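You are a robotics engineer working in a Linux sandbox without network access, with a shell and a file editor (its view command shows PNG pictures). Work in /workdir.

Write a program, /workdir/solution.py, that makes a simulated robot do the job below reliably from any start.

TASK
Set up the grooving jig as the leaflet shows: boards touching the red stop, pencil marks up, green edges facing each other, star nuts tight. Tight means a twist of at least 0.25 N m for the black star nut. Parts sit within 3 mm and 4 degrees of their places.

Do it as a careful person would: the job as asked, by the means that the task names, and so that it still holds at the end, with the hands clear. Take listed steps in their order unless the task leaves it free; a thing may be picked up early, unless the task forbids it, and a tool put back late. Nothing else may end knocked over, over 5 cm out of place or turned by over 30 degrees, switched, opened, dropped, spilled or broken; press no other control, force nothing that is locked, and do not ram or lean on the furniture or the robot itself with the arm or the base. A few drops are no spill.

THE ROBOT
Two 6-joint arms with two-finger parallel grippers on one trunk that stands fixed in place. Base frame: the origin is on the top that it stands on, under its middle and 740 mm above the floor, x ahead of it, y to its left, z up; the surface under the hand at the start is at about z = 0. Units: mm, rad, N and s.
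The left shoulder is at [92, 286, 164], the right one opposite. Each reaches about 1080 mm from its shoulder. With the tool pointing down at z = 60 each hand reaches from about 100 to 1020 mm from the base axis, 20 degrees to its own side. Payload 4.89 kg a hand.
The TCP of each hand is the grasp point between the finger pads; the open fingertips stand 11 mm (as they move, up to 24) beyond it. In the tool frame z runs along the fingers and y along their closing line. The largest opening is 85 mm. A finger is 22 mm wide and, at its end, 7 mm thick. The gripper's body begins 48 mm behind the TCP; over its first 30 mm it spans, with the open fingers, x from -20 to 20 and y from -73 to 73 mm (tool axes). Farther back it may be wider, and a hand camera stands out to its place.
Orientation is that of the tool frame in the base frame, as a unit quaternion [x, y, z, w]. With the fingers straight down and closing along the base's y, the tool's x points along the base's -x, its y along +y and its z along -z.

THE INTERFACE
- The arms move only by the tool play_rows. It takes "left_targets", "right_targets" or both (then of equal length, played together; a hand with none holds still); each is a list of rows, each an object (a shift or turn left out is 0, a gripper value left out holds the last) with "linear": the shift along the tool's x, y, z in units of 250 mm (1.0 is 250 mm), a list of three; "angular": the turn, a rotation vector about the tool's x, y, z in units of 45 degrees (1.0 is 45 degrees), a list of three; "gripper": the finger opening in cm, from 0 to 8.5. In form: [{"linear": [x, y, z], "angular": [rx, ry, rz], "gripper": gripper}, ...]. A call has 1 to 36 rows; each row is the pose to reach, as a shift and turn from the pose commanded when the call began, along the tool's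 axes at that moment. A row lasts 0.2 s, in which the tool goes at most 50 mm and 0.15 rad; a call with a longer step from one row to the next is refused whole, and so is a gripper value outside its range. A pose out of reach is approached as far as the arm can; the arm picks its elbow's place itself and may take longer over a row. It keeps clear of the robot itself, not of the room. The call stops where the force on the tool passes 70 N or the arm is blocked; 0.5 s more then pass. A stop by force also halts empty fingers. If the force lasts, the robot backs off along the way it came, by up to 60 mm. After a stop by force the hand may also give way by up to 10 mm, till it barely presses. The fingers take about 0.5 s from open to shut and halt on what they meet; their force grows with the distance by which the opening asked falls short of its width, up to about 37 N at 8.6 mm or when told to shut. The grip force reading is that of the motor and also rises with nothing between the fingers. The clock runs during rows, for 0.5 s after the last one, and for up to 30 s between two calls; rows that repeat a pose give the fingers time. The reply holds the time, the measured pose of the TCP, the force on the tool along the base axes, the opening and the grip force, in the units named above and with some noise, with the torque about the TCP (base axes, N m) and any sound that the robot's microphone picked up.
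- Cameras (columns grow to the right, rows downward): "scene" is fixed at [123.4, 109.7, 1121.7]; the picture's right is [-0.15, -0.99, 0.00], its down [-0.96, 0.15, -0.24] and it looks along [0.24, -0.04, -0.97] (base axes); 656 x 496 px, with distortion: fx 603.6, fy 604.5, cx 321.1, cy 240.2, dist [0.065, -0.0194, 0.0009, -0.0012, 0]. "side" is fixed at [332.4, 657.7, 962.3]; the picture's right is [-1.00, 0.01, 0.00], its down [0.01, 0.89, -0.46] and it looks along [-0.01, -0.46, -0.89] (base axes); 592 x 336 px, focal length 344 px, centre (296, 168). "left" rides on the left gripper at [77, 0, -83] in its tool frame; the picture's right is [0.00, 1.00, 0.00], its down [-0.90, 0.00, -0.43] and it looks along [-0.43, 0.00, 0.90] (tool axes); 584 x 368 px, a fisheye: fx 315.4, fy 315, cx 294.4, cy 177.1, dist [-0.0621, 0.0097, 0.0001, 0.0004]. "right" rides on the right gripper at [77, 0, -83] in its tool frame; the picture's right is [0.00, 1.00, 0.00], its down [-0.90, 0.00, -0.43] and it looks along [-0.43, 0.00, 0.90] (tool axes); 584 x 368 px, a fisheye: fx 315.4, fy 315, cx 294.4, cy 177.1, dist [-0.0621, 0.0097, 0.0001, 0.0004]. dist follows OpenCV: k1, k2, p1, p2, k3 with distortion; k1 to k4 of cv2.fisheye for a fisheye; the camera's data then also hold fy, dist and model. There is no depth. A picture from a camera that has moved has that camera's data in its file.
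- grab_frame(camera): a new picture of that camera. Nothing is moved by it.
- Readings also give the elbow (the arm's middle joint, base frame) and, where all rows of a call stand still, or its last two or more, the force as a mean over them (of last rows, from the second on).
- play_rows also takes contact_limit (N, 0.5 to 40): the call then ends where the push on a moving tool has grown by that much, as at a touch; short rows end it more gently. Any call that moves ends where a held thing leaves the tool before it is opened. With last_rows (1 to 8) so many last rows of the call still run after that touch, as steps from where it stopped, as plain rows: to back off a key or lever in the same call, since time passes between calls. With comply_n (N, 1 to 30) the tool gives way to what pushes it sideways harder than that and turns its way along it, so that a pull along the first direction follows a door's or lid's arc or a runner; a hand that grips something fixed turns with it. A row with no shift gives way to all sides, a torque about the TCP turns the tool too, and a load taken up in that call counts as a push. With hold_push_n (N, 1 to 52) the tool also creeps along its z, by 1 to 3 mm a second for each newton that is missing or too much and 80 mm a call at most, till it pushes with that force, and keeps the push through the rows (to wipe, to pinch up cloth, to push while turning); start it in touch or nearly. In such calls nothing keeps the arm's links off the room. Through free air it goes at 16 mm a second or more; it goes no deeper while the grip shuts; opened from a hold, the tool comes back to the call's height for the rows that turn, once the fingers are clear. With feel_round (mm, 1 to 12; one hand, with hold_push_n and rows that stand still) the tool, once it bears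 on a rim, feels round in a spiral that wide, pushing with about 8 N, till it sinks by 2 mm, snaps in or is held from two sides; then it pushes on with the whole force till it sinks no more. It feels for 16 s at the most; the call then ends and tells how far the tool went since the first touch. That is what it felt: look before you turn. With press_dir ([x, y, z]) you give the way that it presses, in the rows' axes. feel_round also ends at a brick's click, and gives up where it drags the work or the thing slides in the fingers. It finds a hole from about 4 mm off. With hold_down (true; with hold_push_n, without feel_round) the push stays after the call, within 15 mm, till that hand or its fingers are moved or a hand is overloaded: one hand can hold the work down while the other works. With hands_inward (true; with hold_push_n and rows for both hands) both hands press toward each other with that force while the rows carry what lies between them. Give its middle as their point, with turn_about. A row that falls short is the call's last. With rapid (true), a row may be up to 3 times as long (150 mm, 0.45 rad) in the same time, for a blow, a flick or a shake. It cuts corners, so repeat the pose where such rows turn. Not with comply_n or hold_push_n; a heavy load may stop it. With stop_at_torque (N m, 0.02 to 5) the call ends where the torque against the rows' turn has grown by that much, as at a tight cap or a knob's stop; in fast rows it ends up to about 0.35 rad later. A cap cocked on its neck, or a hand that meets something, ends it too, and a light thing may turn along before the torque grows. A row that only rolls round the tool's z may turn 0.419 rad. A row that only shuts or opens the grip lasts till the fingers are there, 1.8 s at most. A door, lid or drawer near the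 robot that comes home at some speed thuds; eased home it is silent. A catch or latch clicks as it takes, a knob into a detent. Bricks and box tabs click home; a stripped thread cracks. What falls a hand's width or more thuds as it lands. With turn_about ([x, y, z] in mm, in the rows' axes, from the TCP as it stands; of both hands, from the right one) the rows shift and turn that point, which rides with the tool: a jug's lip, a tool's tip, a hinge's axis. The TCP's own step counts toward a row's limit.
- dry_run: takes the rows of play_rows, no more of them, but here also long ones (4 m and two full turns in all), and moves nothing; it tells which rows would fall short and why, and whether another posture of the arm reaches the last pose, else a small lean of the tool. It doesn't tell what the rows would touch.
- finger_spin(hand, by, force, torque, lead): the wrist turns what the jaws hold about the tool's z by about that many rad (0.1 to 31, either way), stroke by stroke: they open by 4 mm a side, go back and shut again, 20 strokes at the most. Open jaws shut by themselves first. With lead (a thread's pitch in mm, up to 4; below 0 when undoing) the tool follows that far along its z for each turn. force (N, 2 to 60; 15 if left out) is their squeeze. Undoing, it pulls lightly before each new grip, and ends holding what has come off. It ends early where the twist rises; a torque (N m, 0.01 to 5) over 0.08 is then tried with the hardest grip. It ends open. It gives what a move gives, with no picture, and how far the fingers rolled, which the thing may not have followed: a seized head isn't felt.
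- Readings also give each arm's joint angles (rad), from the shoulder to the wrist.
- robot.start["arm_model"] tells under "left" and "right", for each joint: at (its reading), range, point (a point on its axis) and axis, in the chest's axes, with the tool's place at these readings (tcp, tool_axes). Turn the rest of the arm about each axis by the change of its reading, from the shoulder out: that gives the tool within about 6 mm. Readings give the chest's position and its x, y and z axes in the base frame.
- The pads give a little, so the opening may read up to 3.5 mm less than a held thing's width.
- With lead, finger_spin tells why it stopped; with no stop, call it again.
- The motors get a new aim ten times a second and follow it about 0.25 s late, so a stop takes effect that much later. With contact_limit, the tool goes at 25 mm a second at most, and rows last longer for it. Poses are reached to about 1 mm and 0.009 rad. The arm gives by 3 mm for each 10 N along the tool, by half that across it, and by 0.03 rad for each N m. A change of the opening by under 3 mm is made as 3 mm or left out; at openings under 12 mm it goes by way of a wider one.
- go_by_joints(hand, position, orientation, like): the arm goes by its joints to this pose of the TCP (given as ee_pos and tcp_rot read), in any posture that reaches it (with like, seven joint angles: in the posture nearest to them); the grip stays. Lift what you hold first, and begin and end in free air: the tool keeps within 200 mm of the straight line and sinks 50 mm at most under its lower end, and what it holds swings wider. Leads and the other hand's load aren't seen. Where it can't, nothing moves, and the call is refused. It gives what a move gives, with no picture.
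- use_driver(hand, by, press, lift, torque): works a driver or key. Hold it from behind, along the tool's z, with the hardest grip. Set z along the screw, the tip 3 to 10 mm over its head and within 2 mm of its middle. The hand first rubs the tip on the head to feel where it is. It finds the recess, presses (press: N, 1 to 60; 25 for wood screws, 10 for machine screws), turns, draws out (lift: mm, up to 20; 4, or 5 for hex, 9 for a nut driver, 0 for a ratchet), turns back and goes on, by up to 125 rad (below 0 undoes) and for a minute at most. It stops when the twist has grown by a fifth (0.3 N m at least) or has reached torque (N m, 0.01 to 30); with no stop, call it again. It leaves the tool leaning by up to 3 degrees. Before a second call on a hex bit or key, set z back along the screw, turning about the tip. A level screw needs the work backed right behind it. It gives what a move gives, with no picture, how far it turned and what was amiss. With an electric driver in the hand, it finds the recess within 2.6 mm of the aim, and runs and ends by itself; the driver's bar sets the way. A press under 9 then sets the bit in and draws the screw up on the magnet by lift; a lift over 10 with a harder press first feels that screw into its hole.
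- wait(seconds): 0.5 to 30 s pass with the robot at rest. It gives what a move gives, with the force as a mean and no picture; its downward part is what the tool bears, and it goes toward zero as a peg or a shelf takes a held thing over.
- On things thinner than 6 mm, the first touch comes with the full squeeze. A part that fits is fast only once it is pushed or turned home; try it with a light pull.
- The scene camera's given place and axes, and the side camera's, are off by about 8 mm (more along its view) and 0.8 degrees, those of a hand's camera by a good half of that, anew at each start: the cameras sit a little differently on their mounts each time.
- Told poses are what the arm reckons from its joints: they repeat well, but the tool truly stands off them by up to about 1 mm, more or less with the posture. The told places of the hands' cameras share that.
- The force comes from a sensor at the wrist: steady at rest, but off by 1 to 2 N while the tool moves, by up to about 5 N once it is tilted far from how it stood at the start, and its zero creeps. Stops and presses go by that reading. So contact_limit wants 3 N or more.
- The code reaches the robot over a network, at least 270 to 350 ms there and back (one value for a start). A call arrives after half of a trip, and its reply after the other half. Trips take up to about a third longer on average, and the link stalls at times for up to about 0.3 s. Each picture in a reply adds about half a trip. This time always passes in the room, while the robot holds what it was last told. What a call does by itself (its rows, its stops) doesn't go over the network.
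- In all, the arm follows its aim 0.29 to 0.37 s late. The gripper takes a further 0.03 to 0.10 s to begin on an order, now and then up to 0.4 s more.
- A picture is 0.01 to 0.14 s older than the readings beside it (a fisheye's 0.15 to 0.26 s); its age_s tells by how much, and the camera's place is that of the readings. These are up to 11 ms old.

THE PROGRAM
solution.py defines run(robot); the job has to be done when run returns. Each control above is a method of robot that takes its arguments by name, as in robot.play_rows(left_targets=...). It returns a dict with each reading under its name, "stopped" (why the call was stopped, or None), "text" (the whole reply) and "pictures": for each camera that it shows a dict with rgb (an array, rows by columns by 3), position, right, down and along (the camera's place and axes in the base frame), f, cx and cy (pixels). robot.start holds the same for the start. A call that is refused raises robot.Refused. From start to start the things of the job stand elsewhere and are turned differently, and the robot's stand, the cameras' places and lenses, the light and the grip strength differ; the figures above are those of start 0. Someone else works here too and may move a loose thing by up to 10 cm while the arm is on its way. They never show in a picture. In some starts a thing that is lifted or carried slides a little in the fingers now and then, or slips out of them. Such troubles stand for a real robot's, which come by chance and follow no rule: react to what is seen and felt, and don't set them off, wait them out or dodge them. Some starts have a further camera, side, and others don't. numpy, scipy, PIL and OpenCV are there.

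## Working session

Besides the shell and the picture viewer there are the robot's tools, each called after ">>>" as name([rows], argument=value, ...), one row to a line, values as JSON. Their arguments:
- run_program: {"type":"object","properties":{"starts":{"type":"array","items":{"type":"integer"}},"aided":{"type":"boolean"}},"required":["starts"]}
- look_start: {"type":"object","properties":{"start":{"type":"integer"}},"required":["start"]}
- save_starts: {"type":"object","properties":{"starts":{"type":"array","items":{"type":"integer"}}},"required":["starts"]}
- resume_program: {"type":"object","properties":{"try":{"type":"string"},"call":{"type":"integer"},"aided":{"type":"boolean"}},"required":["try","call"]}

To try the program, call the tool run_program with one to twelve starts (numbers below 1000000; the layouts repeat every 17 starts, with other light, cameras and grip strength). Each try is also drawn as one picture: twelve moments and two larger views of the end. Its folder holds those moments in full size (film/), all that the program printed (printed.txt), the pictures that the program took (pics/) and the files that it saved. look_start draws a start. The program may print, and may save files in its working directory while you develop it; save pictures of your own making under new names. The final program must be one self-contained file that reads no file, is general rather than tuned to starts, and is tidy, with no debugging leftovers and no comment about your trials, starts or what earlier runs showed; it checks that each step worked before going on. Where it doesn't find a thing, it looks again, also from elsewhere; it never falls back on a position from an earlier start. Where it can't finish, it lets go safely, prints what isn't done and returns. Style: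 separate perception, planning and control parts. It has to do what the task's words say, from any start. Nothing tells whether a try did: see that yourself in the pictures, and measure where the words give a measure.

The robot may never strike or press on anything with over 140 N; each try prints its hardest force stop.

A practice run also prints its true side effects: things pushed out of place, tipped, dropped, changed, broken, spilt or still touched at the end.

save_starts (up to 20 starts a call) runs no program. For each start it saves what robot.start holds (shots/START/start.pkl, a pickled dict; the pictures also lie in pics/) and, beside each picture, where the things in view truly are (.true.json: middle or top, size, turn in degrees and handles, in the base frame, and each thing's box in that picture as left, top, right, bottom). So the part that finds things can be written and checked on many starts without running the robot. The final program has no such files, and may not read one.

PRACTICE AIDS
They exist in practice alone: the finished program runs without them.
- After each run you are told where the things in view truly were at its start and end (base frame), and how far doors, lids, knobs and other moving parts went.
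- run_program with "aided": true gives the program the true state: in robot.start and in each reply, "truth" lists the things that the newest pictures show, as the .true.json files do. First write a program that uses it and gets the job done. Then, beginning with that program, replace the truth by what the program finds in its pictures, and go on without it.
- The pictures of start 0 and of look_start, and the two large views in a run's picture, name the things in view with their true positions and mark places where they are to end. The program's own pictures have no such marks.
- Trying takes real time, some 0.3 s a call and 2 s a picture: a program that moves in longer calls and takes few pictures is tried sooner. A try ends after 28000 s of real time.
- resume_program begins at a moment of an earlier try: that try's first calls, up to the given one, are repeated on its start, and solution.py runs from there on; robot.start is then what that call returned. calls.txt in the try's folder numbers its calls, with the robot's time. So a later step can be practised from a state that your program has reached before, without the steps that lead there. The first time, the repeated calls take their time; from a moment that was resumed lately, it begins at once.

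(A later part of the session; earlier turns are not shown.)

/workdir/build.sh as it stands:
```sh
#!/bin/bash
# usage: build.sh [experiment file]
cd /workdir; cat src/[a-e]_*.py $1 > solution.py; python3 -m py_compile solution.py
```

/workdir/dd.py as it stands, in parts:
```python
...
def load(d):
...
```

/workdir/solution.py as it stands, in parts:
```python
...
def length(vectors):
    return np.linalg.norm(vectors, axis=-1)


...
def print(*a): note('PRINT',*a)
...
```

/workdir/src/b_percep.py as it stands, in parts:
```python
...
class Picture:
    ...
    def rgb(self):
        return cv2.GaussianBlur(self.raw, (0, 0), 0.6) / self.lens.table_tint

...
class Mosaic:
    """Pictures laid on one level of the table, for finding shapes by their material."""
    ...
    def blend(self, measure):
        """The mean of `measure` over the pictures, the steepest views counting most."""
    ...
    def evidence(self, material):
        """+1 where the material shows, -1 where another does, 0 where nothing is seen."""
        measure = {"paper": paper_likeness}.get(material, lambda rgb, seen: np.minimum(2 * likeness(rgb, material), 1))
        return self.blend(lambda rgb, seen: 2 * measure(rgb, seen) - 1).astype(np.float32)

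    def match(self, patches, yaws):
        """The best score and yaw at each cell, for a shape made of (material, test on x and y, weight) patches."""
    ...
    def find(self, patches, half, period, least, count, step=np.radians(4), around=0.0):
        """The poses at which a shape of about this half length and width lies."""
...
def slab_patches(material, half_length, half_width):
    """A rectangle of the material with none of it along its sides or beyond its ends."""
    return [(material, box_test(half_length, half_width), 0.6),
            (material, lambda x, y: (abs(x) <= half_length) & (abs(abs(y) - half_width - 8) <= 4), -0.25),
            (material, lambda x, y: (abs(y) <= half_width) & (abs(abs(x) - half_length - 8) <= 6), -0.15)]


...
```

```bash
cd /workdir && for f in runs/019*/log.txt runs/02*/log.txt; do echo -n "$f: "; grep -m1 STOCK $f | grep -o "board([-0-9]* [-0-9]* [0-9]\{1\} [^)]*)\|board([-0-9]* [-0-9]* 1[0-2] [^)]*)" | tr '\n' ' '; grep -m1 "find_flat hardware" $f | sed 's/.*-> //' | cut -c1-100; done; sed -n 312,378p src/b_percep.py; grep -n "def find_parts" -A14 src/b_q_round.py
```

```text
runs/019_start100/log.txt: board(445 -70 9 y-90 t0) ((<445.17 -69.80 9.00 y-89.96 t0.00>, 0.95)) 0.6s
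runs/019_start84/log.txt: board(496 -30 9 y-91 t0) ((<495.76 -30.42 9.00 y-91.31 t0.00>, 0.93)) 0.7s
runs/019_start85/log.txt: board(495 79 9 y-90 t0) ((<494.74 78.52 9.00 y-89.95 t0.00>, 0.86)) 0.6s
runs/019_start86/log.txt: board(507 -125 9 y-86 t0) ((<507.42 -125.07 9.00 y-86.35 t0.00>, 0.95)) 0.7s
runs/019_start91/log.txt: board(494 -121 9 y-90 t0) ((<493.70 -120.89 9.00 y-90.11 t0.00>, 0.90)) 0.7s
runs/019_start93/log.txt: board(434 -83 9 y-90 t0) ((<434.12 -82.60 9.00 y-89.73 t0.00>, 0.91)) 0.7s
runs/019_start94/log.txt: board(394 -20 9 y-90 t0) ((<394.49 -20.17 9.00 y-89.90 t0.00>, 0.90)) 0.6s
runs/020_start100/log.txt: board(445 -69 9 y-90 t0) ((<445.10 -69.27 9.00 y-89.94 t0.00>, 0.95)) 0.9s
runs/020_start87/log.txt: board(494 -20 9 y-90 t0) ((<494.29 -19.72 9.00 y-90.15 t0.00>, 0.85)) 0.7s
runs/020_start88/log.txt: board(505 71 9 y-88 t0) ((<504.72 70.57 9.00 y-88.06 t0.00>, 0.88)) 0.8s
runs/020_start92/log.txt: board(523 -133 9 y-88 t0) ((<522.82 -133.39 9.00 y-87.66 t0.00>, 0.91)) 0.8s
runs/020_start95/log.txt: board(511 -88 9 y-86 t0) ((<510.82 -87.65 9.00 y-86.27 t0.00>, 0.92)) 0.8s
runs/020_start97/log.txt: board(492 92 9 y-88 t0) ((<491.90 91.97 9.00 y-88.42 t0.00>, 0.90)) 0.9s
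runs/020_start98/log.txt: board(509 41 9 y-89 t0) ((<508.81 41.30 9.00 y-89.26 t0.00>, 0.89)) 0.8s
runs/021_start102/log.txt: board(495 79 9 y-90 t0) ((<494.88 79.47 9.00 y-89.99 t0.00>, 0.87)) 0.8s
runs/021_start110/log.txt: board(434 -83 9 y-90 t0) ((<434.14 -82.71 9.00 y-89.75 t0.00>, 0.92)) 0.8s
runs/021_start111/log.txt: board(395 -20 9 y-90 t0) ((<395.46 -19.89 9.00 y-89.99 t0.00>, 0.91)) 0.9s
runs/021_start89/log.txt: board(524 -149 9 y-89 t0) ((<524.27 -148.97 9.00 y-89.43 t0.00>, 0.96)) 0.8s
runs/021_start90/log.txt: board(495 -118 9 y-90 t0) ((<494.60 -118.46 9.00 y-89.93 t0.00>, 0.96)) 0.9s
runs/021_start96/log.txt: ((<250.81 99.88 17.82 y-89.95 t0.53>, 0.49)) 5.6s
runs/021_start99/log.txt: board(443 131 9 y-90 t0) ((<443.27 131.29 9.00 y-89.93 t0.00>, 0.96)) 0.8s
runs/022_start89/log.txt: board(524 -149 9 y-89 t0) ((<524.26 -149.22 9.00 y-89.27 t0.00>, 0.95)) 0.8s
runs/023_start89/log.txt: board(524 -149 9 y-89 t0) ((<524.22 -148.74 9.00 y-89.37 t0.00>, 0.92)) 0.8s
runs/024_start102/log.txt: board(495 80 9 y-90 t0) ((<494.79 79.51 9.00 y-89.94 t0.00>, 0.87)) 0.8s
runs/024_start84/log.txt: board(496 -31 9 y-91 t0) ((<495.77 -31.00 9.00 y-91.40 t0.00>, 0.93)) 0.7s
runs/024_start89/log.txt: board(524 -148 9 y-89 t0) ((<524.19 -148.34 9.00 y-89.44 t0.00>, 0.91)) 0.8s
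runs/024_start96/log.txt: ((<250.95 99.84 18.31 y-90.03 t0.34>, 0.49)) 4.2s
runs/024_start99/log.txt: board(443 132 9 y-90 t0) ((<443.21 132.19 9.00 y-89.80 t0.00>, 0.95)) 0.7s
class Mosaic:
    """Pictures laid on one level of the table, for finding shapes by their material."""

    def __init__(self, pictures, height, centre=(330, 0), half=(430, 800), cell=3.0):
        self.pictures, self.cell = pictures, cell
        xs, ys = (np.arange(middle - span, middle + span, cell) for middle, span in zip(centre, half))
        self.points = np.stack(np.meshgrid(xs, ys, [height], indexing="ij"), -1)[:, :, 0]

    def blend(self, measure):
        """The mean of `measure` over the pictures, the steepest views counting most."""
        total, weights = np.zeros((2, *self.points.shape[:2]), np.float32)
        for picture in self.pictures:
            steepness = unit(picture.eye - self.points)[..., 2]
            for patch in ndimage.find_objects((steepness > 0.5).astype(np.uint8)):
                pixels = picture.project(self.points[patch])
                weight = sample(picture.clear, pixels) * (steepness[patch] > 0.5) * steepness[patch] ** 6
                total[patch] += measure(sample(picture.rgb, pixels), weight > 0) * weight
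                weights[patch] += weight
        return total / (weights + 1e-6)

    def evidence(self, material):
        """+1 where the material shows, -1 where another does, 0 where nothing is seen."""
        measure = {"paper": paper_likeness}.get(material, lambda rgb, seen: np.minimum(2 * likeness(rgb, material), 1))
        return self.blend(lambda rgb, seen: 2 * measure(rgb, seen) - 1).astype(np.float32)

    def match(self, patches, yaws):
        """The best score and yaw at each cell, for a shape made of (material, test on x and y, weight) patches."""
        reach = np.arange(-80, 81) * self.cell
        offsets = np.stack(np.meshgrid(reach, reach, [0], indexing="ij"), -1)[:, :, 0]
        evidence = {material: self.evidence(material) for material in {patch[0] for patch in patches}}
        best, best_yaw = np.full(self.points.shape[:2], -np.inf), np.zeros(self.points.shape[:2])
        for yaw in yaws:
            local = carry(level(yaw=-yaw), offsets)
            kernels = dict.fromkeys(evidence, 0)
            for material, test, weight in patches:
                inside = test(local[..., 0], local[..., 1])
                kernels[material] = kernels[material] + weight * inside / inside.sum()
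            score = sum(cv2.filter2D(evidence[material], -1, kernel.astype(np.float32), borderType=cv2.BORDER_CONSTANT)
                        for material, kernel in kernels.items())
            best_yaw[score > best] = yaw
            best = np.maximum(best, score)
        return best, best_yaw

    def peaks(self, scores, least, apart, count):
        """The cells with the highest scores, best first."""
        scores, cells = scores.copy(), []
        while len(cells) < count and scores.max() > least:
            cells.append(np.unravel_index(scores.argmax(), scores.shape))
            scores[apart(cells[-1])] = -np.inf
        return cells

    def find(self, patches, half, period, least, count, step=np.radians(4), around=0.0):
        """The poses at which a shape of about this half length and width lies."""
        scores, yaws = self.match(patches, around + np.arange(-period / 2, period / 2, step))

        def pose(cell):
            return level(*self.points[cell], yaws[cell])

        def apart(cell):
            return (abs(carry(inverse(pose(cell)), self.points)[..., :2]) < np.multiply(half, 1.7)).all(-1)

        return [pose(cell) for cell in self.peaks(scores, least, apart, count)]


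def box_test(half_length, half_width, middle=(0, 0)):
    return lambda x, y: (abs(x - middle[0]) <= half_length) & (abs(y - middle[1]) <= half_width)

220:def find_parts(kind, pictures, count, height, **region):
221-    """The poses of the parts of this kind that show near `height`, the clearest first."""
222-    found = (find_round if kind.discs else find_flat)(kind, pictures, count, height, **region)
223-    return [pose for pose, score in sorted(found, key=lambda fit: -fit[1])
224-            if shows(kind, score, 0.1 * (kind is WASHER and tilt_of(pose) < 0.1))]
225-
226-
227-def measure_lying(kind, pictures, guess):
228-    """The pose of a part near `guess`, from close views of it, or None if it isn't there."""
229-    pose, score = fit_round(kind, pictures, carry(guess, kind.middle)) if kind.discs else fit_lying(kind, pictures, guess)
230-    if kind.discs and tilt_of(pose) < (0.06 if kind is NUT else 0.1):
231-        pose = leant(pose, UP)
232-    return right_way_round(kind, pictures, pose) if shows(kind, score) else None
233-
234-
```

```bash
cd /workdir && ./build.sh; grep -n "MATERIALS" -A14 src/b_percep.py | head -60; python3 - <<'E'
from dd import *
from solution import *
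ims=[]
for r in ['024_start96','024_start102','020_start87']:
    pics,T,ex=load(r); P=pics[:16]; jig=ex['jig']
    m=Mosaic(P,9,(340,jig[1,3]),(400,650)); half=(200,26)
    e=m.evidence('plywood'); sc,yw=m.match(slab_patches('plywood',*half),np.arange(-np.pi/2,np.pi/2,np.radians(4)))
    print(r,[(p[:2,3],float(sc[tuple(np.unravel_index(np.argmin(length(m.points-p[:3,3])),sc.shape))].round(2))) for p in m.find(slab_patches('plywood',*half),half,np.pi,.1,5)])
    col=np.stack([m.blend(lambda rgb,seen:rgb[...,k]) for k in (2,1,0)],-1)
    ims.append(np.hstack([col.astype(np.uint8),cv2.cvtColor(((e+1)*127).astype(np.uint8),cv2.COLOR_GRAY2BGR)]))
cv2.imwrite('v/a.png',np.vstack(ims))
E
```

```text
024_start96 [(array([249.  ,  86.77]), 0.68), (array([411.  ,  86.77]), 0.66), (array([504.  ,  89.77]), 0.58), (array([363.  ,  83.77]), 0.5), (array([294.  ,  83.77]), 0.5)]
024_start102 [(array([495.  ,  77.87]), 0.79), (array([411.  ,  77.87]), 0.66), (array([249.  ,  77.87]), 0.66), (array([294.  ,  83.87]), 0.5), (array([363.  ,  83.87]), 0.5)]
020_start87 [(array([492.  , -18.87]), 0.76), (array([249.  , -12.87]), 0.68), (array([411.  , -15.87]), 0.67), (array([297.  , -15.87]), 0.52), (array([363.  , -15.87]), 0.51)]
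```

View /workdir/v/a.png

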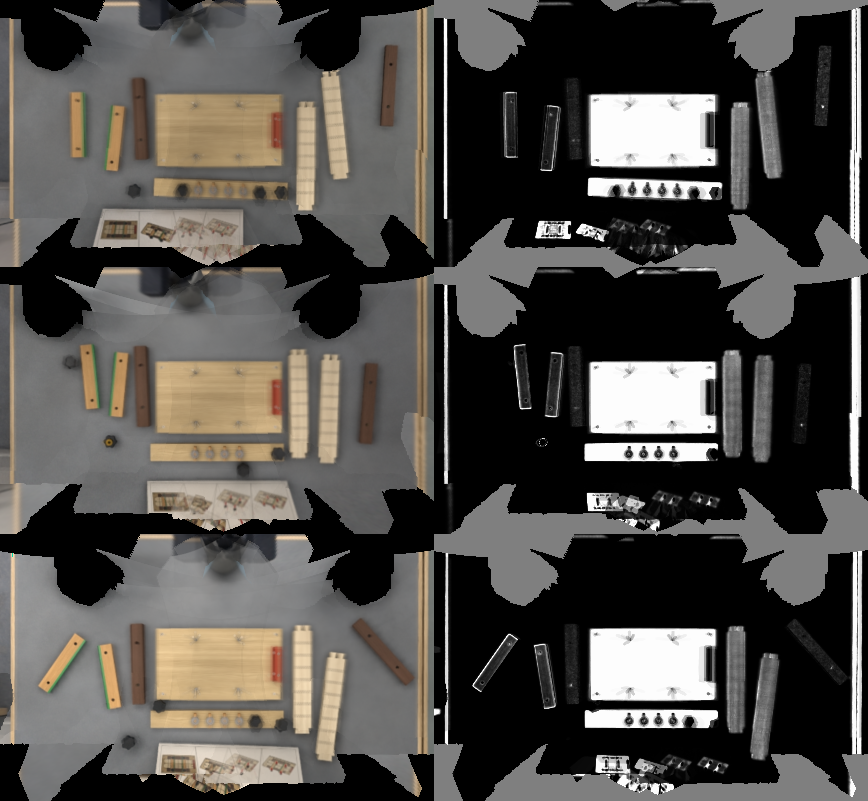

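```bash
cd /workdir && wc -l src/*.py && cat build.sh
```

```text
   188 src/a_head.py
   557 src/b_percep.py
   269 src/b_q_round.py
   632 src/c_plan.py
   116 src/d_control.py
   586 src/e_job.py
  2348 total
#!/bin/bash
# usage: build.sh [experiment file]
cd /workdir; cat src/[a-e]_*.py $1 > solution.py; python3 -m py_compile solution.py
```

```bash
cd /workdir && cat src/e_job.py
```

```text
# ---------------------------------------------------------------------------- going about and looking

class Scout:
    """Takes the hands about without collisions, and keeps the scene up to date from their pictures."""

    OVERVIEWS = [((330, 470), (420, 150)), ((260, 420), (340, 90), (470, 300)), ((400, 540), (280, 260), (480, 60))]
    CALIBRATION_VIEWS = [((30, 0, 230), 0, -CAMERA_LEAN), ((-30, 0, 140), 0, 0), ((0, -30, 165), 1, 0), ((0, 20, 95), 1, 0),
                         ((0, 30, 165), -1, 0), ((0, -20, 95), -1, 0)]
    HEIGHTS = {BOARD: (16, 36, 56), STRIP: (16, 36, 56), RAIL: (12, 32, 52), HARDWARE_BOARD: (9,),
               NUT: (18, 36, 54), WASHER: (19, 3, 35, 47)}    # at which a kind is looked for, the usual one first

    def __init__(self, robot):
        self.rig, self.scene = Rig(robot), Scene()
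        self.hands = self.rig.hands
        self.planner = Planner(self.scene, {side: hand.arm for side, hand in self.hands.items()})
        self.overviews = itertools.cycle(self.OVERVIEWS)
        self.oriented, self.facing, self.lost_at, self.vacant = False, 0.0, None, []

    def go(self, hand, goal, gap=None):
        """Moves the hand by a free way; fingers that are to close do so on the way, or first where room is short."""
        grip, other_arm = hand.grip, self.rig.arm_balls([OTHER_SIDE[hand.side]])
        load = grip.part.kind.solids(inverse(grip.hold)) if grip else ()
        for width in dict.fromkeys((max(hand.gap, gap or 0), hand.gap if gap is None else gap)):
            way = self.planner.space(hand.side, width, grip and grip.part, load, other_arm).route(hand.aim, goal)
            if way:
                if width < hand.gap:
                    hand.set_gap(width)
                return hand.move(*way, gap=gap)
        raise Setback("there is no free way for the arm")

    def park(self, hand):
        if length((hand.pose - PARKED[hand.side])[:3, 3]) > 10:
            self.go(hand, PARKED[hand.side], FULL_GAP)

    def travel(self, hand, goal, gap=None):
        self.park(self.hands[OTHER_SIDE[hand.side]])
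        self.planner.working = hand.side
        self.go(hand, goal, gap)

    def views(self, side, poses):
        """Pictures from those of the poses that this arm can get to."""
        pictures, space = [], self.planner.space(side, FULL_GAP)
        for pose in poses:
            if space.clearance([pose])[0] > 10:
                self.travel(self.hands[side], pose, FULL_GAP)
                pictures.append(self.hands[side].look())
        return pictures

    def look_at(self, point, height, count):
        return self.views(*self.planner.viewpoints(point, height, count, self.facing))

    def overview(self):
        """Pictures of the whole table, from other places than the last time."""
        spots, pictures = next(self.overviews), []
        for side in (self.planner.working, OTHER_SIDE[self.planner.working]):
            sign = 1 if side == "left" else -1
            own = self.views(side, [tool_pose((x, sign * y, 370), 0, -CAMERA_LEAN) for x, y in spots])
            if not self.hands[side].lens.calibrated:
                learn_table_tint(own)
            pictures += own
        return pictures

    def get_bearings(self):
        """Finds the jig and the leaflet, calibrates both cameras on the jig, and finds the loose parts."""
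        for hand in self.hands.values():
            if hand.pose[2, 3] < 360:
                hand.move(shifted(hand.aim, (-60, 0, 50)))
        for hand in self.hands.values():
            self.park(hand)
        pictures = self.overview()
        jig = find_jig(pictures)
        leaflet = None if jig is None else find_leaflet(pictures, jig)
        if leaflet is None:
            raise Setback("the jig and its leaflet are not to be seen")
        self.scene.jig, self.scene.leaflet, fits = jig, leaflet, []
        poses = [tool_pose(jig[:3, 3] * (1, 1, 0) + offset, turn * np.pi / 2, pitch) for offset, turn, pitch in self.CALIBRATION_VIEWS]
        for side in (self.planner.working, OTHER_SIDE[self.planner.working]):
            close = self.views(side, poses)
            fit, share = calibrate(close, jig) if len(close) > 2 else (jig, 0.0)
            if share < 0.5:
                raise Setback("the jig does not show clearly")
            fits.append(fit)
            pictures += close
        self.scene.jig = level(*np.mean([fit[:3, 3] for fit in fits], 0), yaw_of(sum(fits)))
        self.take_stock(pictures)
        self.oriented = True

    def note_parts(self, kind, pictures, heights, region):
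        for height in heights:
            if self.scene.missing(kind) > 0:
                count = 1 if kind is HARDWARE_BOARD else 10 if kind.discs else 4
                poses = find_parts(kind, pictures, count, height, **region)
                self.scene.add(kind, [pose for pose in poses if all(length((pose - gone)[:3, 3]) > 6 for gone in self.vacant)])

    def take_stock(self, pictures):
        """Notes the loose parts anew; one that doesn't show now is taken to be where it was, till a close look tells."""
        before = {kind: [part.pose for part in self.scene.loose(kind)] for kind in self.HEIGHTS}
        self.scene.parts = self.scene.placed
        bench = {"centre": (340, self.scene.jig[1, 3]), "half": (400, BENCH_HALF + 35)}
        for kind, heights in self.HEIGHTS.items():
            self.note_parts(kind, pictures, heights[:1], bench)
            self.scene.add(kind, before[kind])
            self.note_parts(kind, pictures, heights[1:], bench)

    def look_round(self):
        """Takes stock from other sides than before, closely where a part was lost."""
        self.facing = wrap(self.facing + 0.55, np.pi / 2)
        close = [] if self.lost_at is None else self.look_at(self.lost_at * (1, 1, 0), 210, 3)
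        self.take_stock(close + self.overview())

    def search(self, kind):
        """Looks over the table bit by bit, outward from where a part was last lost."""
        trays = self.scene.loose(HARDWARE_BOARD) if kind.discs else []
        start = self.lost_at if self.lost_at is not None else trays[0].middle if trays else self.scene.jig[:3, 3]
        spots = np.mgrid[140:561:140, -550:551:220, 0:1].reshape(3, -1).T + self.scene.jig[:3, 3] * (0, 1, 0)
        for spot in sorted(spots, key=lambda spot: length(spot - start)):
            self.note_parts(kind, self.look_at(spot, 150, 2), self.HEIGHTS[kind], {"centre": spot[:2], "half": (200, 200)})
            if self.scene.loose(kind):
                return
        self.vacant = []
        raise Setback(f"no {kind.name} is to be found")

    def lose(self, part):
        """Forgets where the part is; returns the setback to raise."""
        self.scene.parts.remove(part)
        self.scene.vacate(part)
        self.lost_at = part.middle
        return Setback(f"the {part.kind.name} is not where it was")

    def examine(self, part):
        pictures = self.look_at(part.middle, 80 if part.kind.discs else 140, 2)
        pose = measure_lying(part.kind, pictures, part.pose) if pictures else None
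        if pose is None:
            self.vacant.append(part.pose)
            raise self.lose(part)
        part.pose = pose

    def jig_in(self, picture, held=None):
        """The jig's pose as this picture shows it."""
        return fit_jig(picture, self.scene.jig, self.scene.placed + ([held] if held else []))

    def inspect(self, slots):
        """Measures the flat parts in these slots from above; returns the picture and those parts that don't show."""
        jig, middle = self.scene.jig, self.scene.jig[:3, 3] * (1, 1, 0)
        yaw = wrap(yaw_of(jig) + np.pi / 2, np.pi)
        poses = [tool_pose(middle + 20 * heading(way) + 205 * UP, way, -CAMERA_LEAN - 0.12) for way in (yaw, yaw + np.pi)]
        options = (self.views(side, [pose]) for pose in poses for side in self.planner.sides_for(middle))
        pictures = next(filter(None, options), None) or self.look_at(middle, 200, 1)
        if not pictures:
            raise Setback("there is no view of the jig")
        seen, unseen = self.jig_in(pictures[0]) @ inverse(jig), []
        for slot in slots:
            guess = self.scene.expected(slot)
            above = [other for other in self.scene.parts if other.pose[2, 3] > guess[2, 3] + 7]
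            pose = measure_placed(slot.kind, pictures[0], seen @ guess, above)
            if pose is None:
                unseen.append(slot.part)
            else:
                slot.part.pose = inverse(seen) @ pose
        return pictures[0], unseen


# ---------------------------------------------------------------------------- taking, putting and pushing

class Worker(Scout):
    """The robot's manual skills."""

    def take(self, grip):
        hand, part, kind = self.hands[grip.side], grip.part, grip.part.kind
        self.planner.failed_grips.append(grip.tool_at(part.pose))
        self.travel(hand, shifted(grip.tool_at(part.pose), lift_for(kind) * UP), grip.opening)
        for height in (28, None):
            pose = measure_again(kind, hand.look(), part.pose)
            if pose is None:
                raise self.lose(part)
            part.pose = pose
            if height:
                hand.move(shifted(grip.tool_at(pose), height * UP))
        goal, pinch = grip.tool_at(part.pose), is_pinch(kind, grip.hold)
        touched = hand.feel(shifted(goal, -7 * pinch * UP), step=2 if pinch else 4)
        if hand.pose[2, 3] < goal[2, 3] + 2.5:
            if touched:
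                hand.rise(-1.2 if pinch else 0.3 + tip_reach(kind.width) - tip_reach(grip.opening))
            hand.set_gap(kind.width - (6.5 if pinch else 10))
            hand.grip = grip
        if not hand.holds:
            hand.grip = None
            hand.set_gap(grip.opening)
            raise Setback(f"the fingers did not get hold of the {kind.name}")
        self.planner.failed_grips.pop()
        grip.hold = inverse(part.pose) @ hand.pose
        hand.rise(self.planner.headroom(grip, part.pose))
        self.measure_hold(hand)
        return hand

    @staticmethod
    def measure_hold(hand):
        """Finds how the part sits in the fingers now; returns the picture."""
        grip, picture = hand.grip, hand.look()
        pose = measure_held(grip.part.kind, picture, picture.tool @ inverse(grip.hold)) if hand.holds else None
        if pose is None:
            raise Setback(f"the {grip.part.kind.name} has slipped")
        grip.part.pose, grip.hold = pose, inverse(pose) @ picture.tool
        return picture

    def carry_over(self, hand, place, least):
        """Carries the held part to at least this high over the place; tells how high it is."""
        kind = hand.grip.part.kind
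        height = max(least, lift_for(kind) - kind.underside(place))
        self.travel(hand, shifted(hand.grip.tool_at(place), height * UP))
        return height

    def let_go(self, hand, pose, gap):
        part, hand.grip = hand.grip.part, None
        hand.set_gap(gap)
        part.pose = pose
        hand.rise(lift_for(part.kind))

    def set_down(self, hand, place):
        grip = hand.grip
        height = self.carry_over(hand, place, 40)
        with contextlib.suppress(Setback):
            self.measure_hold(hand)
        goal = grip.tool_at(place)
        if not hand.holds or not self.planner.reaches(hand.side, shifted(goal, 4 * UP), grip.part.kind.width + RELEASE, grip.part):
            raise Setback(f"the {grip.part.kind.name} has slipped")
        hand.move(shifted(goal, height * UP), shifted(goal, 30 * UP))
        hand.feel(shifted(goal, -3 * UP))
        self.let_go(hand, place, grip.opening)

    def line_up(self, hand, place, height, tolerance):
        """Holds the part `height` over a place in the jig's frame; returns the tool's pose with the part in that place."""
        grip, kind = hand.grip, hand.grip.part.kind
        ends = [(sign * (kind.hole_offset or kind.length / 4), 0, 0) for sign in (-1, 1)]
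        above = self.carry_over(hand, self.scene.jig @ place, height + 18)
        for _ in range(4):
            seen = self.jig_in(self.measure_hold(hand), grip.part) @ place
            if kind.discs:
                self.hold_true(grip)
            miss = carry(grip.part.pose, ends) - carry(shifted(seen, height * UP), ends)
            if length(miss[:, :2]).max() < tolerance and abs(miss[:, 2]).max() < 1.5:
                return shifted(hand.aim, (grip.tool_at(seen) - hand.pose)[2, 3] * UP)
            goal = grip.tool_at(seen)
            if not self.planner.reaches(hand.side, shifted(goal, 5 * UP), kind.width + RELEASE, grip.part):
                raise Setback(f"the {kind.name} can't be fitted as it is held")
            hand.move(*[shifted(goal, stop * UP) for stop in sorted({above, height}, reverse=True)])
            above = height
        return goal

    @staticmethod
    def hold_true(grip):
        """Leaves out what little a round part seems to lean. A nut has to sit on the wrist's axis to be spun."""
        part = grip.part
        tool, middle, leans = grip.tool_at(part.pose), part.middle, slant_of(grip.hold) > np.radians(4)
        if part.kind is NUT and (leans or length(carry(inverse(tool), middle)[:2]) > 1.6):
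            raise Setback("the star nut sits askew in the fingers")
        if not leans:
            pose = leant(part.pose, -tool[:3, 2])
            part.pose = shifted(pose, middle - carry(pose, part.kind.middle))
            grip.hold = inverse(part.pose) @ tool

    def lay(self, hand, place):
        goal = self.line_up(hand, place, 40, 0.7)
        hand.move(shifted(goal, 20 * UP))
        hand.feel(shifted(goal, -2 * UP))
        if hand.pose[2, 3] > goal[2, 3] + 4:
            raise Setback("something is in the way of the board")

    def slip_over_studs(self, hand, place):
        height = STUD_HEIGHT + 3 - hand.grip.part.kind.underside(place)
        for _ in range(3):
            goal = self.line_up(hand, place, height, 0.45)
            hand.feel(shifted(goal, (height - 7) * UP), step=2)
            if hand.pose[2, 3] > goal[2, 3] + height - 4.5:
                hand.feel_for_hole(8)
            hand.feel(shifted(hand.aim, (goal[2, 3] - 1 - hand.aim[2, 3]) * UP))
            if hand.holds and hand.pose[2, 3] < goal[2, 3] + 2.5:
                return
            hand.rise(goal[2, 3] + height + 10 - hand.aim[2, 3])
        raise Setback(f"the {hand.grip.part.kind.name} does not go over the studs")

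    def fingers_to(self, spot, gap, may_lean=True):
        """Brings the fingertips over a spot in the jig's frame; returns the hand, and its pose with them at the spot."""
        plan = self.planner.fingertips_at(self.scene.jig @ spot, gap, may_lean)
        if plan is None:
            raise Setback("the fingers have no room")
        hand, pose = self.hands[plan[0]], plan[1]
        self.travel(hand, shifted(pose, 62 * UP), gap)
        return hand, self.jig_in(hand.look()) @ inverse(self.scene.jig) @ pose

    def push(self, start, travel, gap, force):
        """Sets the fingertips down at `start`, in the jig's frame, and pushes along its x; tells whether the force was met."""
        hand, pose = self.fingers_to(start, gap)
        way = (self.scene.jig @ start)[:3, 0]
        hand.move(shifted(pose, 18 * UP))
        if hand.feel(pose):
            raise Setback("the fingers met something")
        resisted = hand.feel(shifted(pose, travel * way), force, 2)
        hand.move(shifted(hand.aim, -4 * way), shifted(hand.aim, 62 * UP - 4 * way))
        return resisted

    def press(self, spot):
        """Presses down on a spot in the jig's frame; tells how far above it the fingers were stopped."""
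        hand, pose = self.fingers_to(shifted(spot, 24 * UP), 0)
        hand.move(pose)
        hand.feel(shifted(pose, -32 * UP), 12)
        height = (hand.pose - pose)[2, 3] + 24
        hand.rise(70)
        return height

    def drag(self, part, side, pose, shift):
        """Sets the shut fingers on top of a part and draws it along."""
        hand = self.hands[side]
        self.travel(hand, shifted(pose, 62 * UP), 0)
        hand.move(shifted(pose, 12 * UP))
        if not hand.feel(shifted(pose, -12 * UP)):
            raise self.lose(part)
        hand.wipe(shift, 8)
        part.pose = shifted(part.pose, shift)
        hand.rise(62)

    def clear_hands(self):
        """Gets the hands up and empty again after a setback."""
        for hand in self.hands.values():
            if hand.grip and not hand.holds:
                part, hand.grip = hand.grip.part, None
                part.pose = hand.pose
                self.lose(part)
            if hand.pose[2, 3] < 130:
                hand.rise(130 - hand.pose[2, 3])
            if hand.grip:
                place = self.planner.resting_place(hand.grip)
                if place is None:
                    self.release(hand)
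                else:
                    self.set_down(hand, place)

    def release(self, hand):
        """Lowers what the hand holds till it rests on something, and lets go."""
        part = hand.grip.part
        hand.feel(shifted(hand.aim, -hand.aim[2, 3] * UP))
        self.let_go(hand, hand.pose @ inverse(hand.grip.hold), hand.grip.opening)
        self.lose(part)


# ======================================================================================
# The job
# ======================================================================================

TIGHTENING_TORQUE = 0.4
PATIENCE = 18


class Job:
    """The leaflet's steps, each checked before the next."""

    def __init__(self, robot):
        self.worker = Worker(robot)
        self.scene, self.planner = self.worker.scene, self.worker.planner
        self.step, self.faults = "finding the jig and the parts", ["the last check"]

    def do(self):
        """Works through the steps; after a setback it tidies up and goes on from the first one that isn't done."""
        setbacks = Counter()
        while setbacks[self.step] < PATIENCE:
            try:
                if setbacks:
                    self.recover()
                self.work()
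                break
            except Setback as setback:
                print(f"{self.step}: {setback}")
                setbacks[self.step] += 1
        self.withdraw()
        undone = [self.scene.name_of(slot) for slot in self.scene.slots if not slot.checked] + self.faults
        print("Not done: " + ", ".join(undone) if undone else "The jig is set up.")

    def work(self):
        fitters = {BOARD: self.lay_board, STRIP: self.fit_strip, RAIL: self.fit_rail, WASHER: self.fit_washer, NUT: self.fit_nut}
        if not self.worker.oriented:
            self.worker.get_bearings()
        for slot in self.scene.slots:
            if not slot.checked:
                self.step = self.scene.name_of(slot)
                fitters[slot.kind](slot)
                slot.checked = True
        self.step = "the last check"
        self.faults = list(self.board_faults())

    def recover(self):
        self.worker.clear_hands()
        if self.worker.oriented:
            self.worker.look_round()

    def withdraw(self):
        with contextlib.suppress(Setback):
            self.worker.clear_hands()
        for hand in self.worker.hands.values():
            with contextlib.suppress(Setback):
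                if hand.grip:
                    self.worker.release(hand)
                self.worker.park(hand)

    # ------------------------------------------------------------------------ fetching

    def fetch(self, slot, pose):
        """Takes a part for the slot in a grip that suits `pose`, in the jig's frame.

        Returns the hand and that pose, turned as suits the grip; or None once the slot is found filled."""
        places = [self.scene.jig @ pose @ level(yaw=turn) for turn in slot.turns]
        for _ in range(8):
            if slot.part:
                return None
            if not self.scene.loose(slot.kind):
                self.worker.search(slot.kind)
            part = self.planner.handiest(self.scene.loose(slot.kind), places)
            self.worker.examine(part)
            if self.scene.adopt(part):
                continue
            plan = self.planner.transfer(part, places)
            if plan:
                return self.worker.take(plan[0]), inverse(self.scene.jig) @ plan[1]
            self.ease(part, places)
        raise Setback(f"the {slot.kind.name} does not come to lie well")

    def ease(self, part, places):
        """Makes a part easier to take: lays it down afresh, or a neighbour that hems it in, or draws it into the open."""
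        plan = self.planner.regrip(part, places)
        for other in self.planner.neighbours(part):
            if plan is None:
                self.worker.examine(other)
                plan = self.planner.regrip(other)
        if plan:
            return self.worker.set_down(self.worker.take(plan[0]), plan[1])
        self.planner.failed_grips.clear()
        plan = self.planner.drag(part)
        if plan is None:
            raise Setback(f"the fingers can't get at the {part.kind.name}")
        return self.worker.drag(part, *plan)

    def fill(self, slot, release, put):
        """Fetches a part, has `put` bring it to the pose `release` in the jig's frame, and lets it go there."""
        fetched = self.fetch(slot, release)
        if fetched:
            hand, place = fetched
            put(hand, place)
            self.scene.occupy(slot, hand.grip.part)
            fall = (slot.pose - place)[2, 3] * UP
            self.worker.let_go(hand, self.scene.jig @ shifted(place, fall), slot.kind.width + RELEASE)

    def see_to(self, slots):
        """Checks from above that the flat parts in these slots lie there; those under others can't have left."""
        unseen = self.worker.inspect(slots)[1]
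        for slot in slots:
            if slot.kind is BOARD and any(rail.part for rail in self.scene.slots_of(RAIL)):
                continue
            if slot.part in unseen:
                raise self.worker.lose(slot.part)
            if not self.scene.fits(slot.part, slot):
                self.scene.vacate(slot.part)
                raise Setback(f"a {slot.kind.name} lies beside its place")

    def seat(self, slot):
        """Checks a strip or a rail; where it seems to hang on a stud, presses it down and feels whether it lies flat."""
        self.see_to([slot])
        off = inverse(self.scene.jig @ slot.pose) @ slot.part.pose
        for end in (level(x=sign * 0.55 * slot.kind.hole_offset) for sign in (-1, 1)):
            if (off @ end)[2, 3] > 2 and self.worker.press(slot.pose @ end) > 1.5:
                raise Setback("it does not lie flat")
        slot.part.pose = self.scene.jig @ slot.pose

    # ------------------------------------------------------------------------ the steps

    def lay_board(self, slot):
        """Lays a board a little off its place, where the fingers have room; if they have none, lets it go above it."""
        boards = self.scene.slots_of(BOARD)
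        fenced = self.scene.slots_of(STRIP)[boards.index(slot)].part is not None
        crowded = any(other.part and abs(self.scene.misfit(other.part, other)[0][1]) < 7.5 for other in boards)
        offset = (-8.5, (0.7 if fenced else 9.5) * np.sign(slot.pose[1, 3]), (GRIP_DEPTH + 2) * (fenced or crowded))
        self.fill(slot, shifted(slot.pose, offset), self.worker.lay)
        self.see_to([other for other in boards if other.part])

    def square_boards(self):
        """Pushes the boards together, clear of the strips' places, and up to the stop."""
        for slack in (0.8, 0.8, 0.8, 1.5, 1.5):
            self.see_to(self.scene.slots_of(BOARD))
            pushes = self.planner.squaring_pushes(slack)
            if not pushes:
                return
            for slot, start, travel, gap in pushes:
                self.worker.push(start, travel, gap, 8)
                self.scene.note_push(slot, start)
        raise Setback("the boards do not lie together at the stop")

    def fit_strip(self, slot):
        """A strip is let go above its place, as the boards leave no room for the inner finger."""
        if not slot.part:
            self.square_boards()
        self.fill(slot, shifted(slot.pose, (GRIP_DEPTH + 2) * UP), self.worker.slip_over_studs)
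        self.seat(slot)

    def fit_rail(self, slot):
        self.fill(slot, slot.pose, self.worker.slip_over_studs)
        self.seat(slot)

    def fit_washer(self, slot):
        self.fill(slot, shifted(slot.pose, 5 * UP), self.worker.slip_over_studs)
        self.see_on_stud(slot)

    def see_on_stud(self, slot):
        """Checks that a washer or nut sits on its stud; tells how far above its place it is."""
        part = slot.part
        pictures = self.worker.look_at(part.middle, 80, 2)
        pose = measure_on_stud(part.kind, pictures, self.scene.jig @ slot.pose) if pictures else None
        if pose is None:
            raise self.worker.lose(part)
        part.pose = pose
        if not self.scene.fits(part, slot):
            self.scene.vacate(part)
            raise Setback("it lies beside its stud")
        return (pose - self.scene.jig @ slot.pose)[2, 3]

    def fit_nut(self, slot):
        if not any(other.part for other in self.scene.slots_of(NUT)):
            self.square_boards()
        fetched = self.fetch(slot, slot.pose)
        if fetched:
            hand, place = fetched
            goal = self.worker.line_up(hand, place, 11, 0.45)
            if not hand.feel(shifted(goal, 2 * UP), step=2) or not hand.holds:
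                raise Setback("the nut did not meet the stud")
            self.scene.occupy(slot, hand.grip.part)
            slot.part.pose, hand.grip = self.scene.jig @ place, None
        else:
            hand = self.fingers_round(slot)
        tight = self.screw_down(hand)
        hand.rise(50, 58)
        if self.see_on_stud(slot) > 3.5:
            self.unscrew(slot)
            raise Setback("the nut did not run down the thread")
        if not tight:
            raise Setback("the nut is not tight")

    def fingers_round(self, slot):
        """Brings the open fingers round the nut that sits on this stud."""
        top = slot.pose[2, 3] + max(self.see_on_stud(slot), 0)
        hand, pose = self.worker.fingers_to(level(*slot.pose[:2, 3], top - 13 - tip_reach(NUT.width) + tip_reach(58)), 58, False)
        hand.move(shifted(pose, 20 * UP))
        if hand.feel(pose):
            raise Setback("the fingers met something")
        return hand

    @staticmethod
    def screw_down(hand):
        """Spins the nut till a fresh grip finds it tight."""
        turned = 0.0
        for _ in range(7):
            rolled, tight = hand.spin(31, TIGHTENING_TORQUE)
            turned += rolled
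            if tight and rolled < 1 or turned > 55:
                return tight
        return False

    def unscrew(self, slot):
        hand, part = self.fingers_round(slot), slot.part
        for _ in range(3):
            if abs(hand.gap - NUT.width) > 5:
                hand.spin(-31, 2 * TIGHTENING_TORQUE)
        if abs(hand.gap - NUT.width) < 5:
            self.scene.vacate(part)
            hand.grip = Grip(hand.side, part, next(straight_holds(NUT)), 58)

    def board_faults(self):
        """Yields what is amiss with the boards in the finished jig."""
        picture, unseen = self.worker.inspect(self.scene.slots_of(BOARD))
        for slot in self.scene.slots_of(BOARD):
            if slot.part in unseen or length(self.scene.misfit(slot.part, slot)[0][:2]) > 2.5:
                yield f"{self.scene.name_of(slot)} at the stop"
            elif not pencil_marks_show(picture, slot.part.pose):
                yield f"{self.scene.name_of(slot)} with its pencil marks up"


def run(robot):
    Job(robot).do()
```

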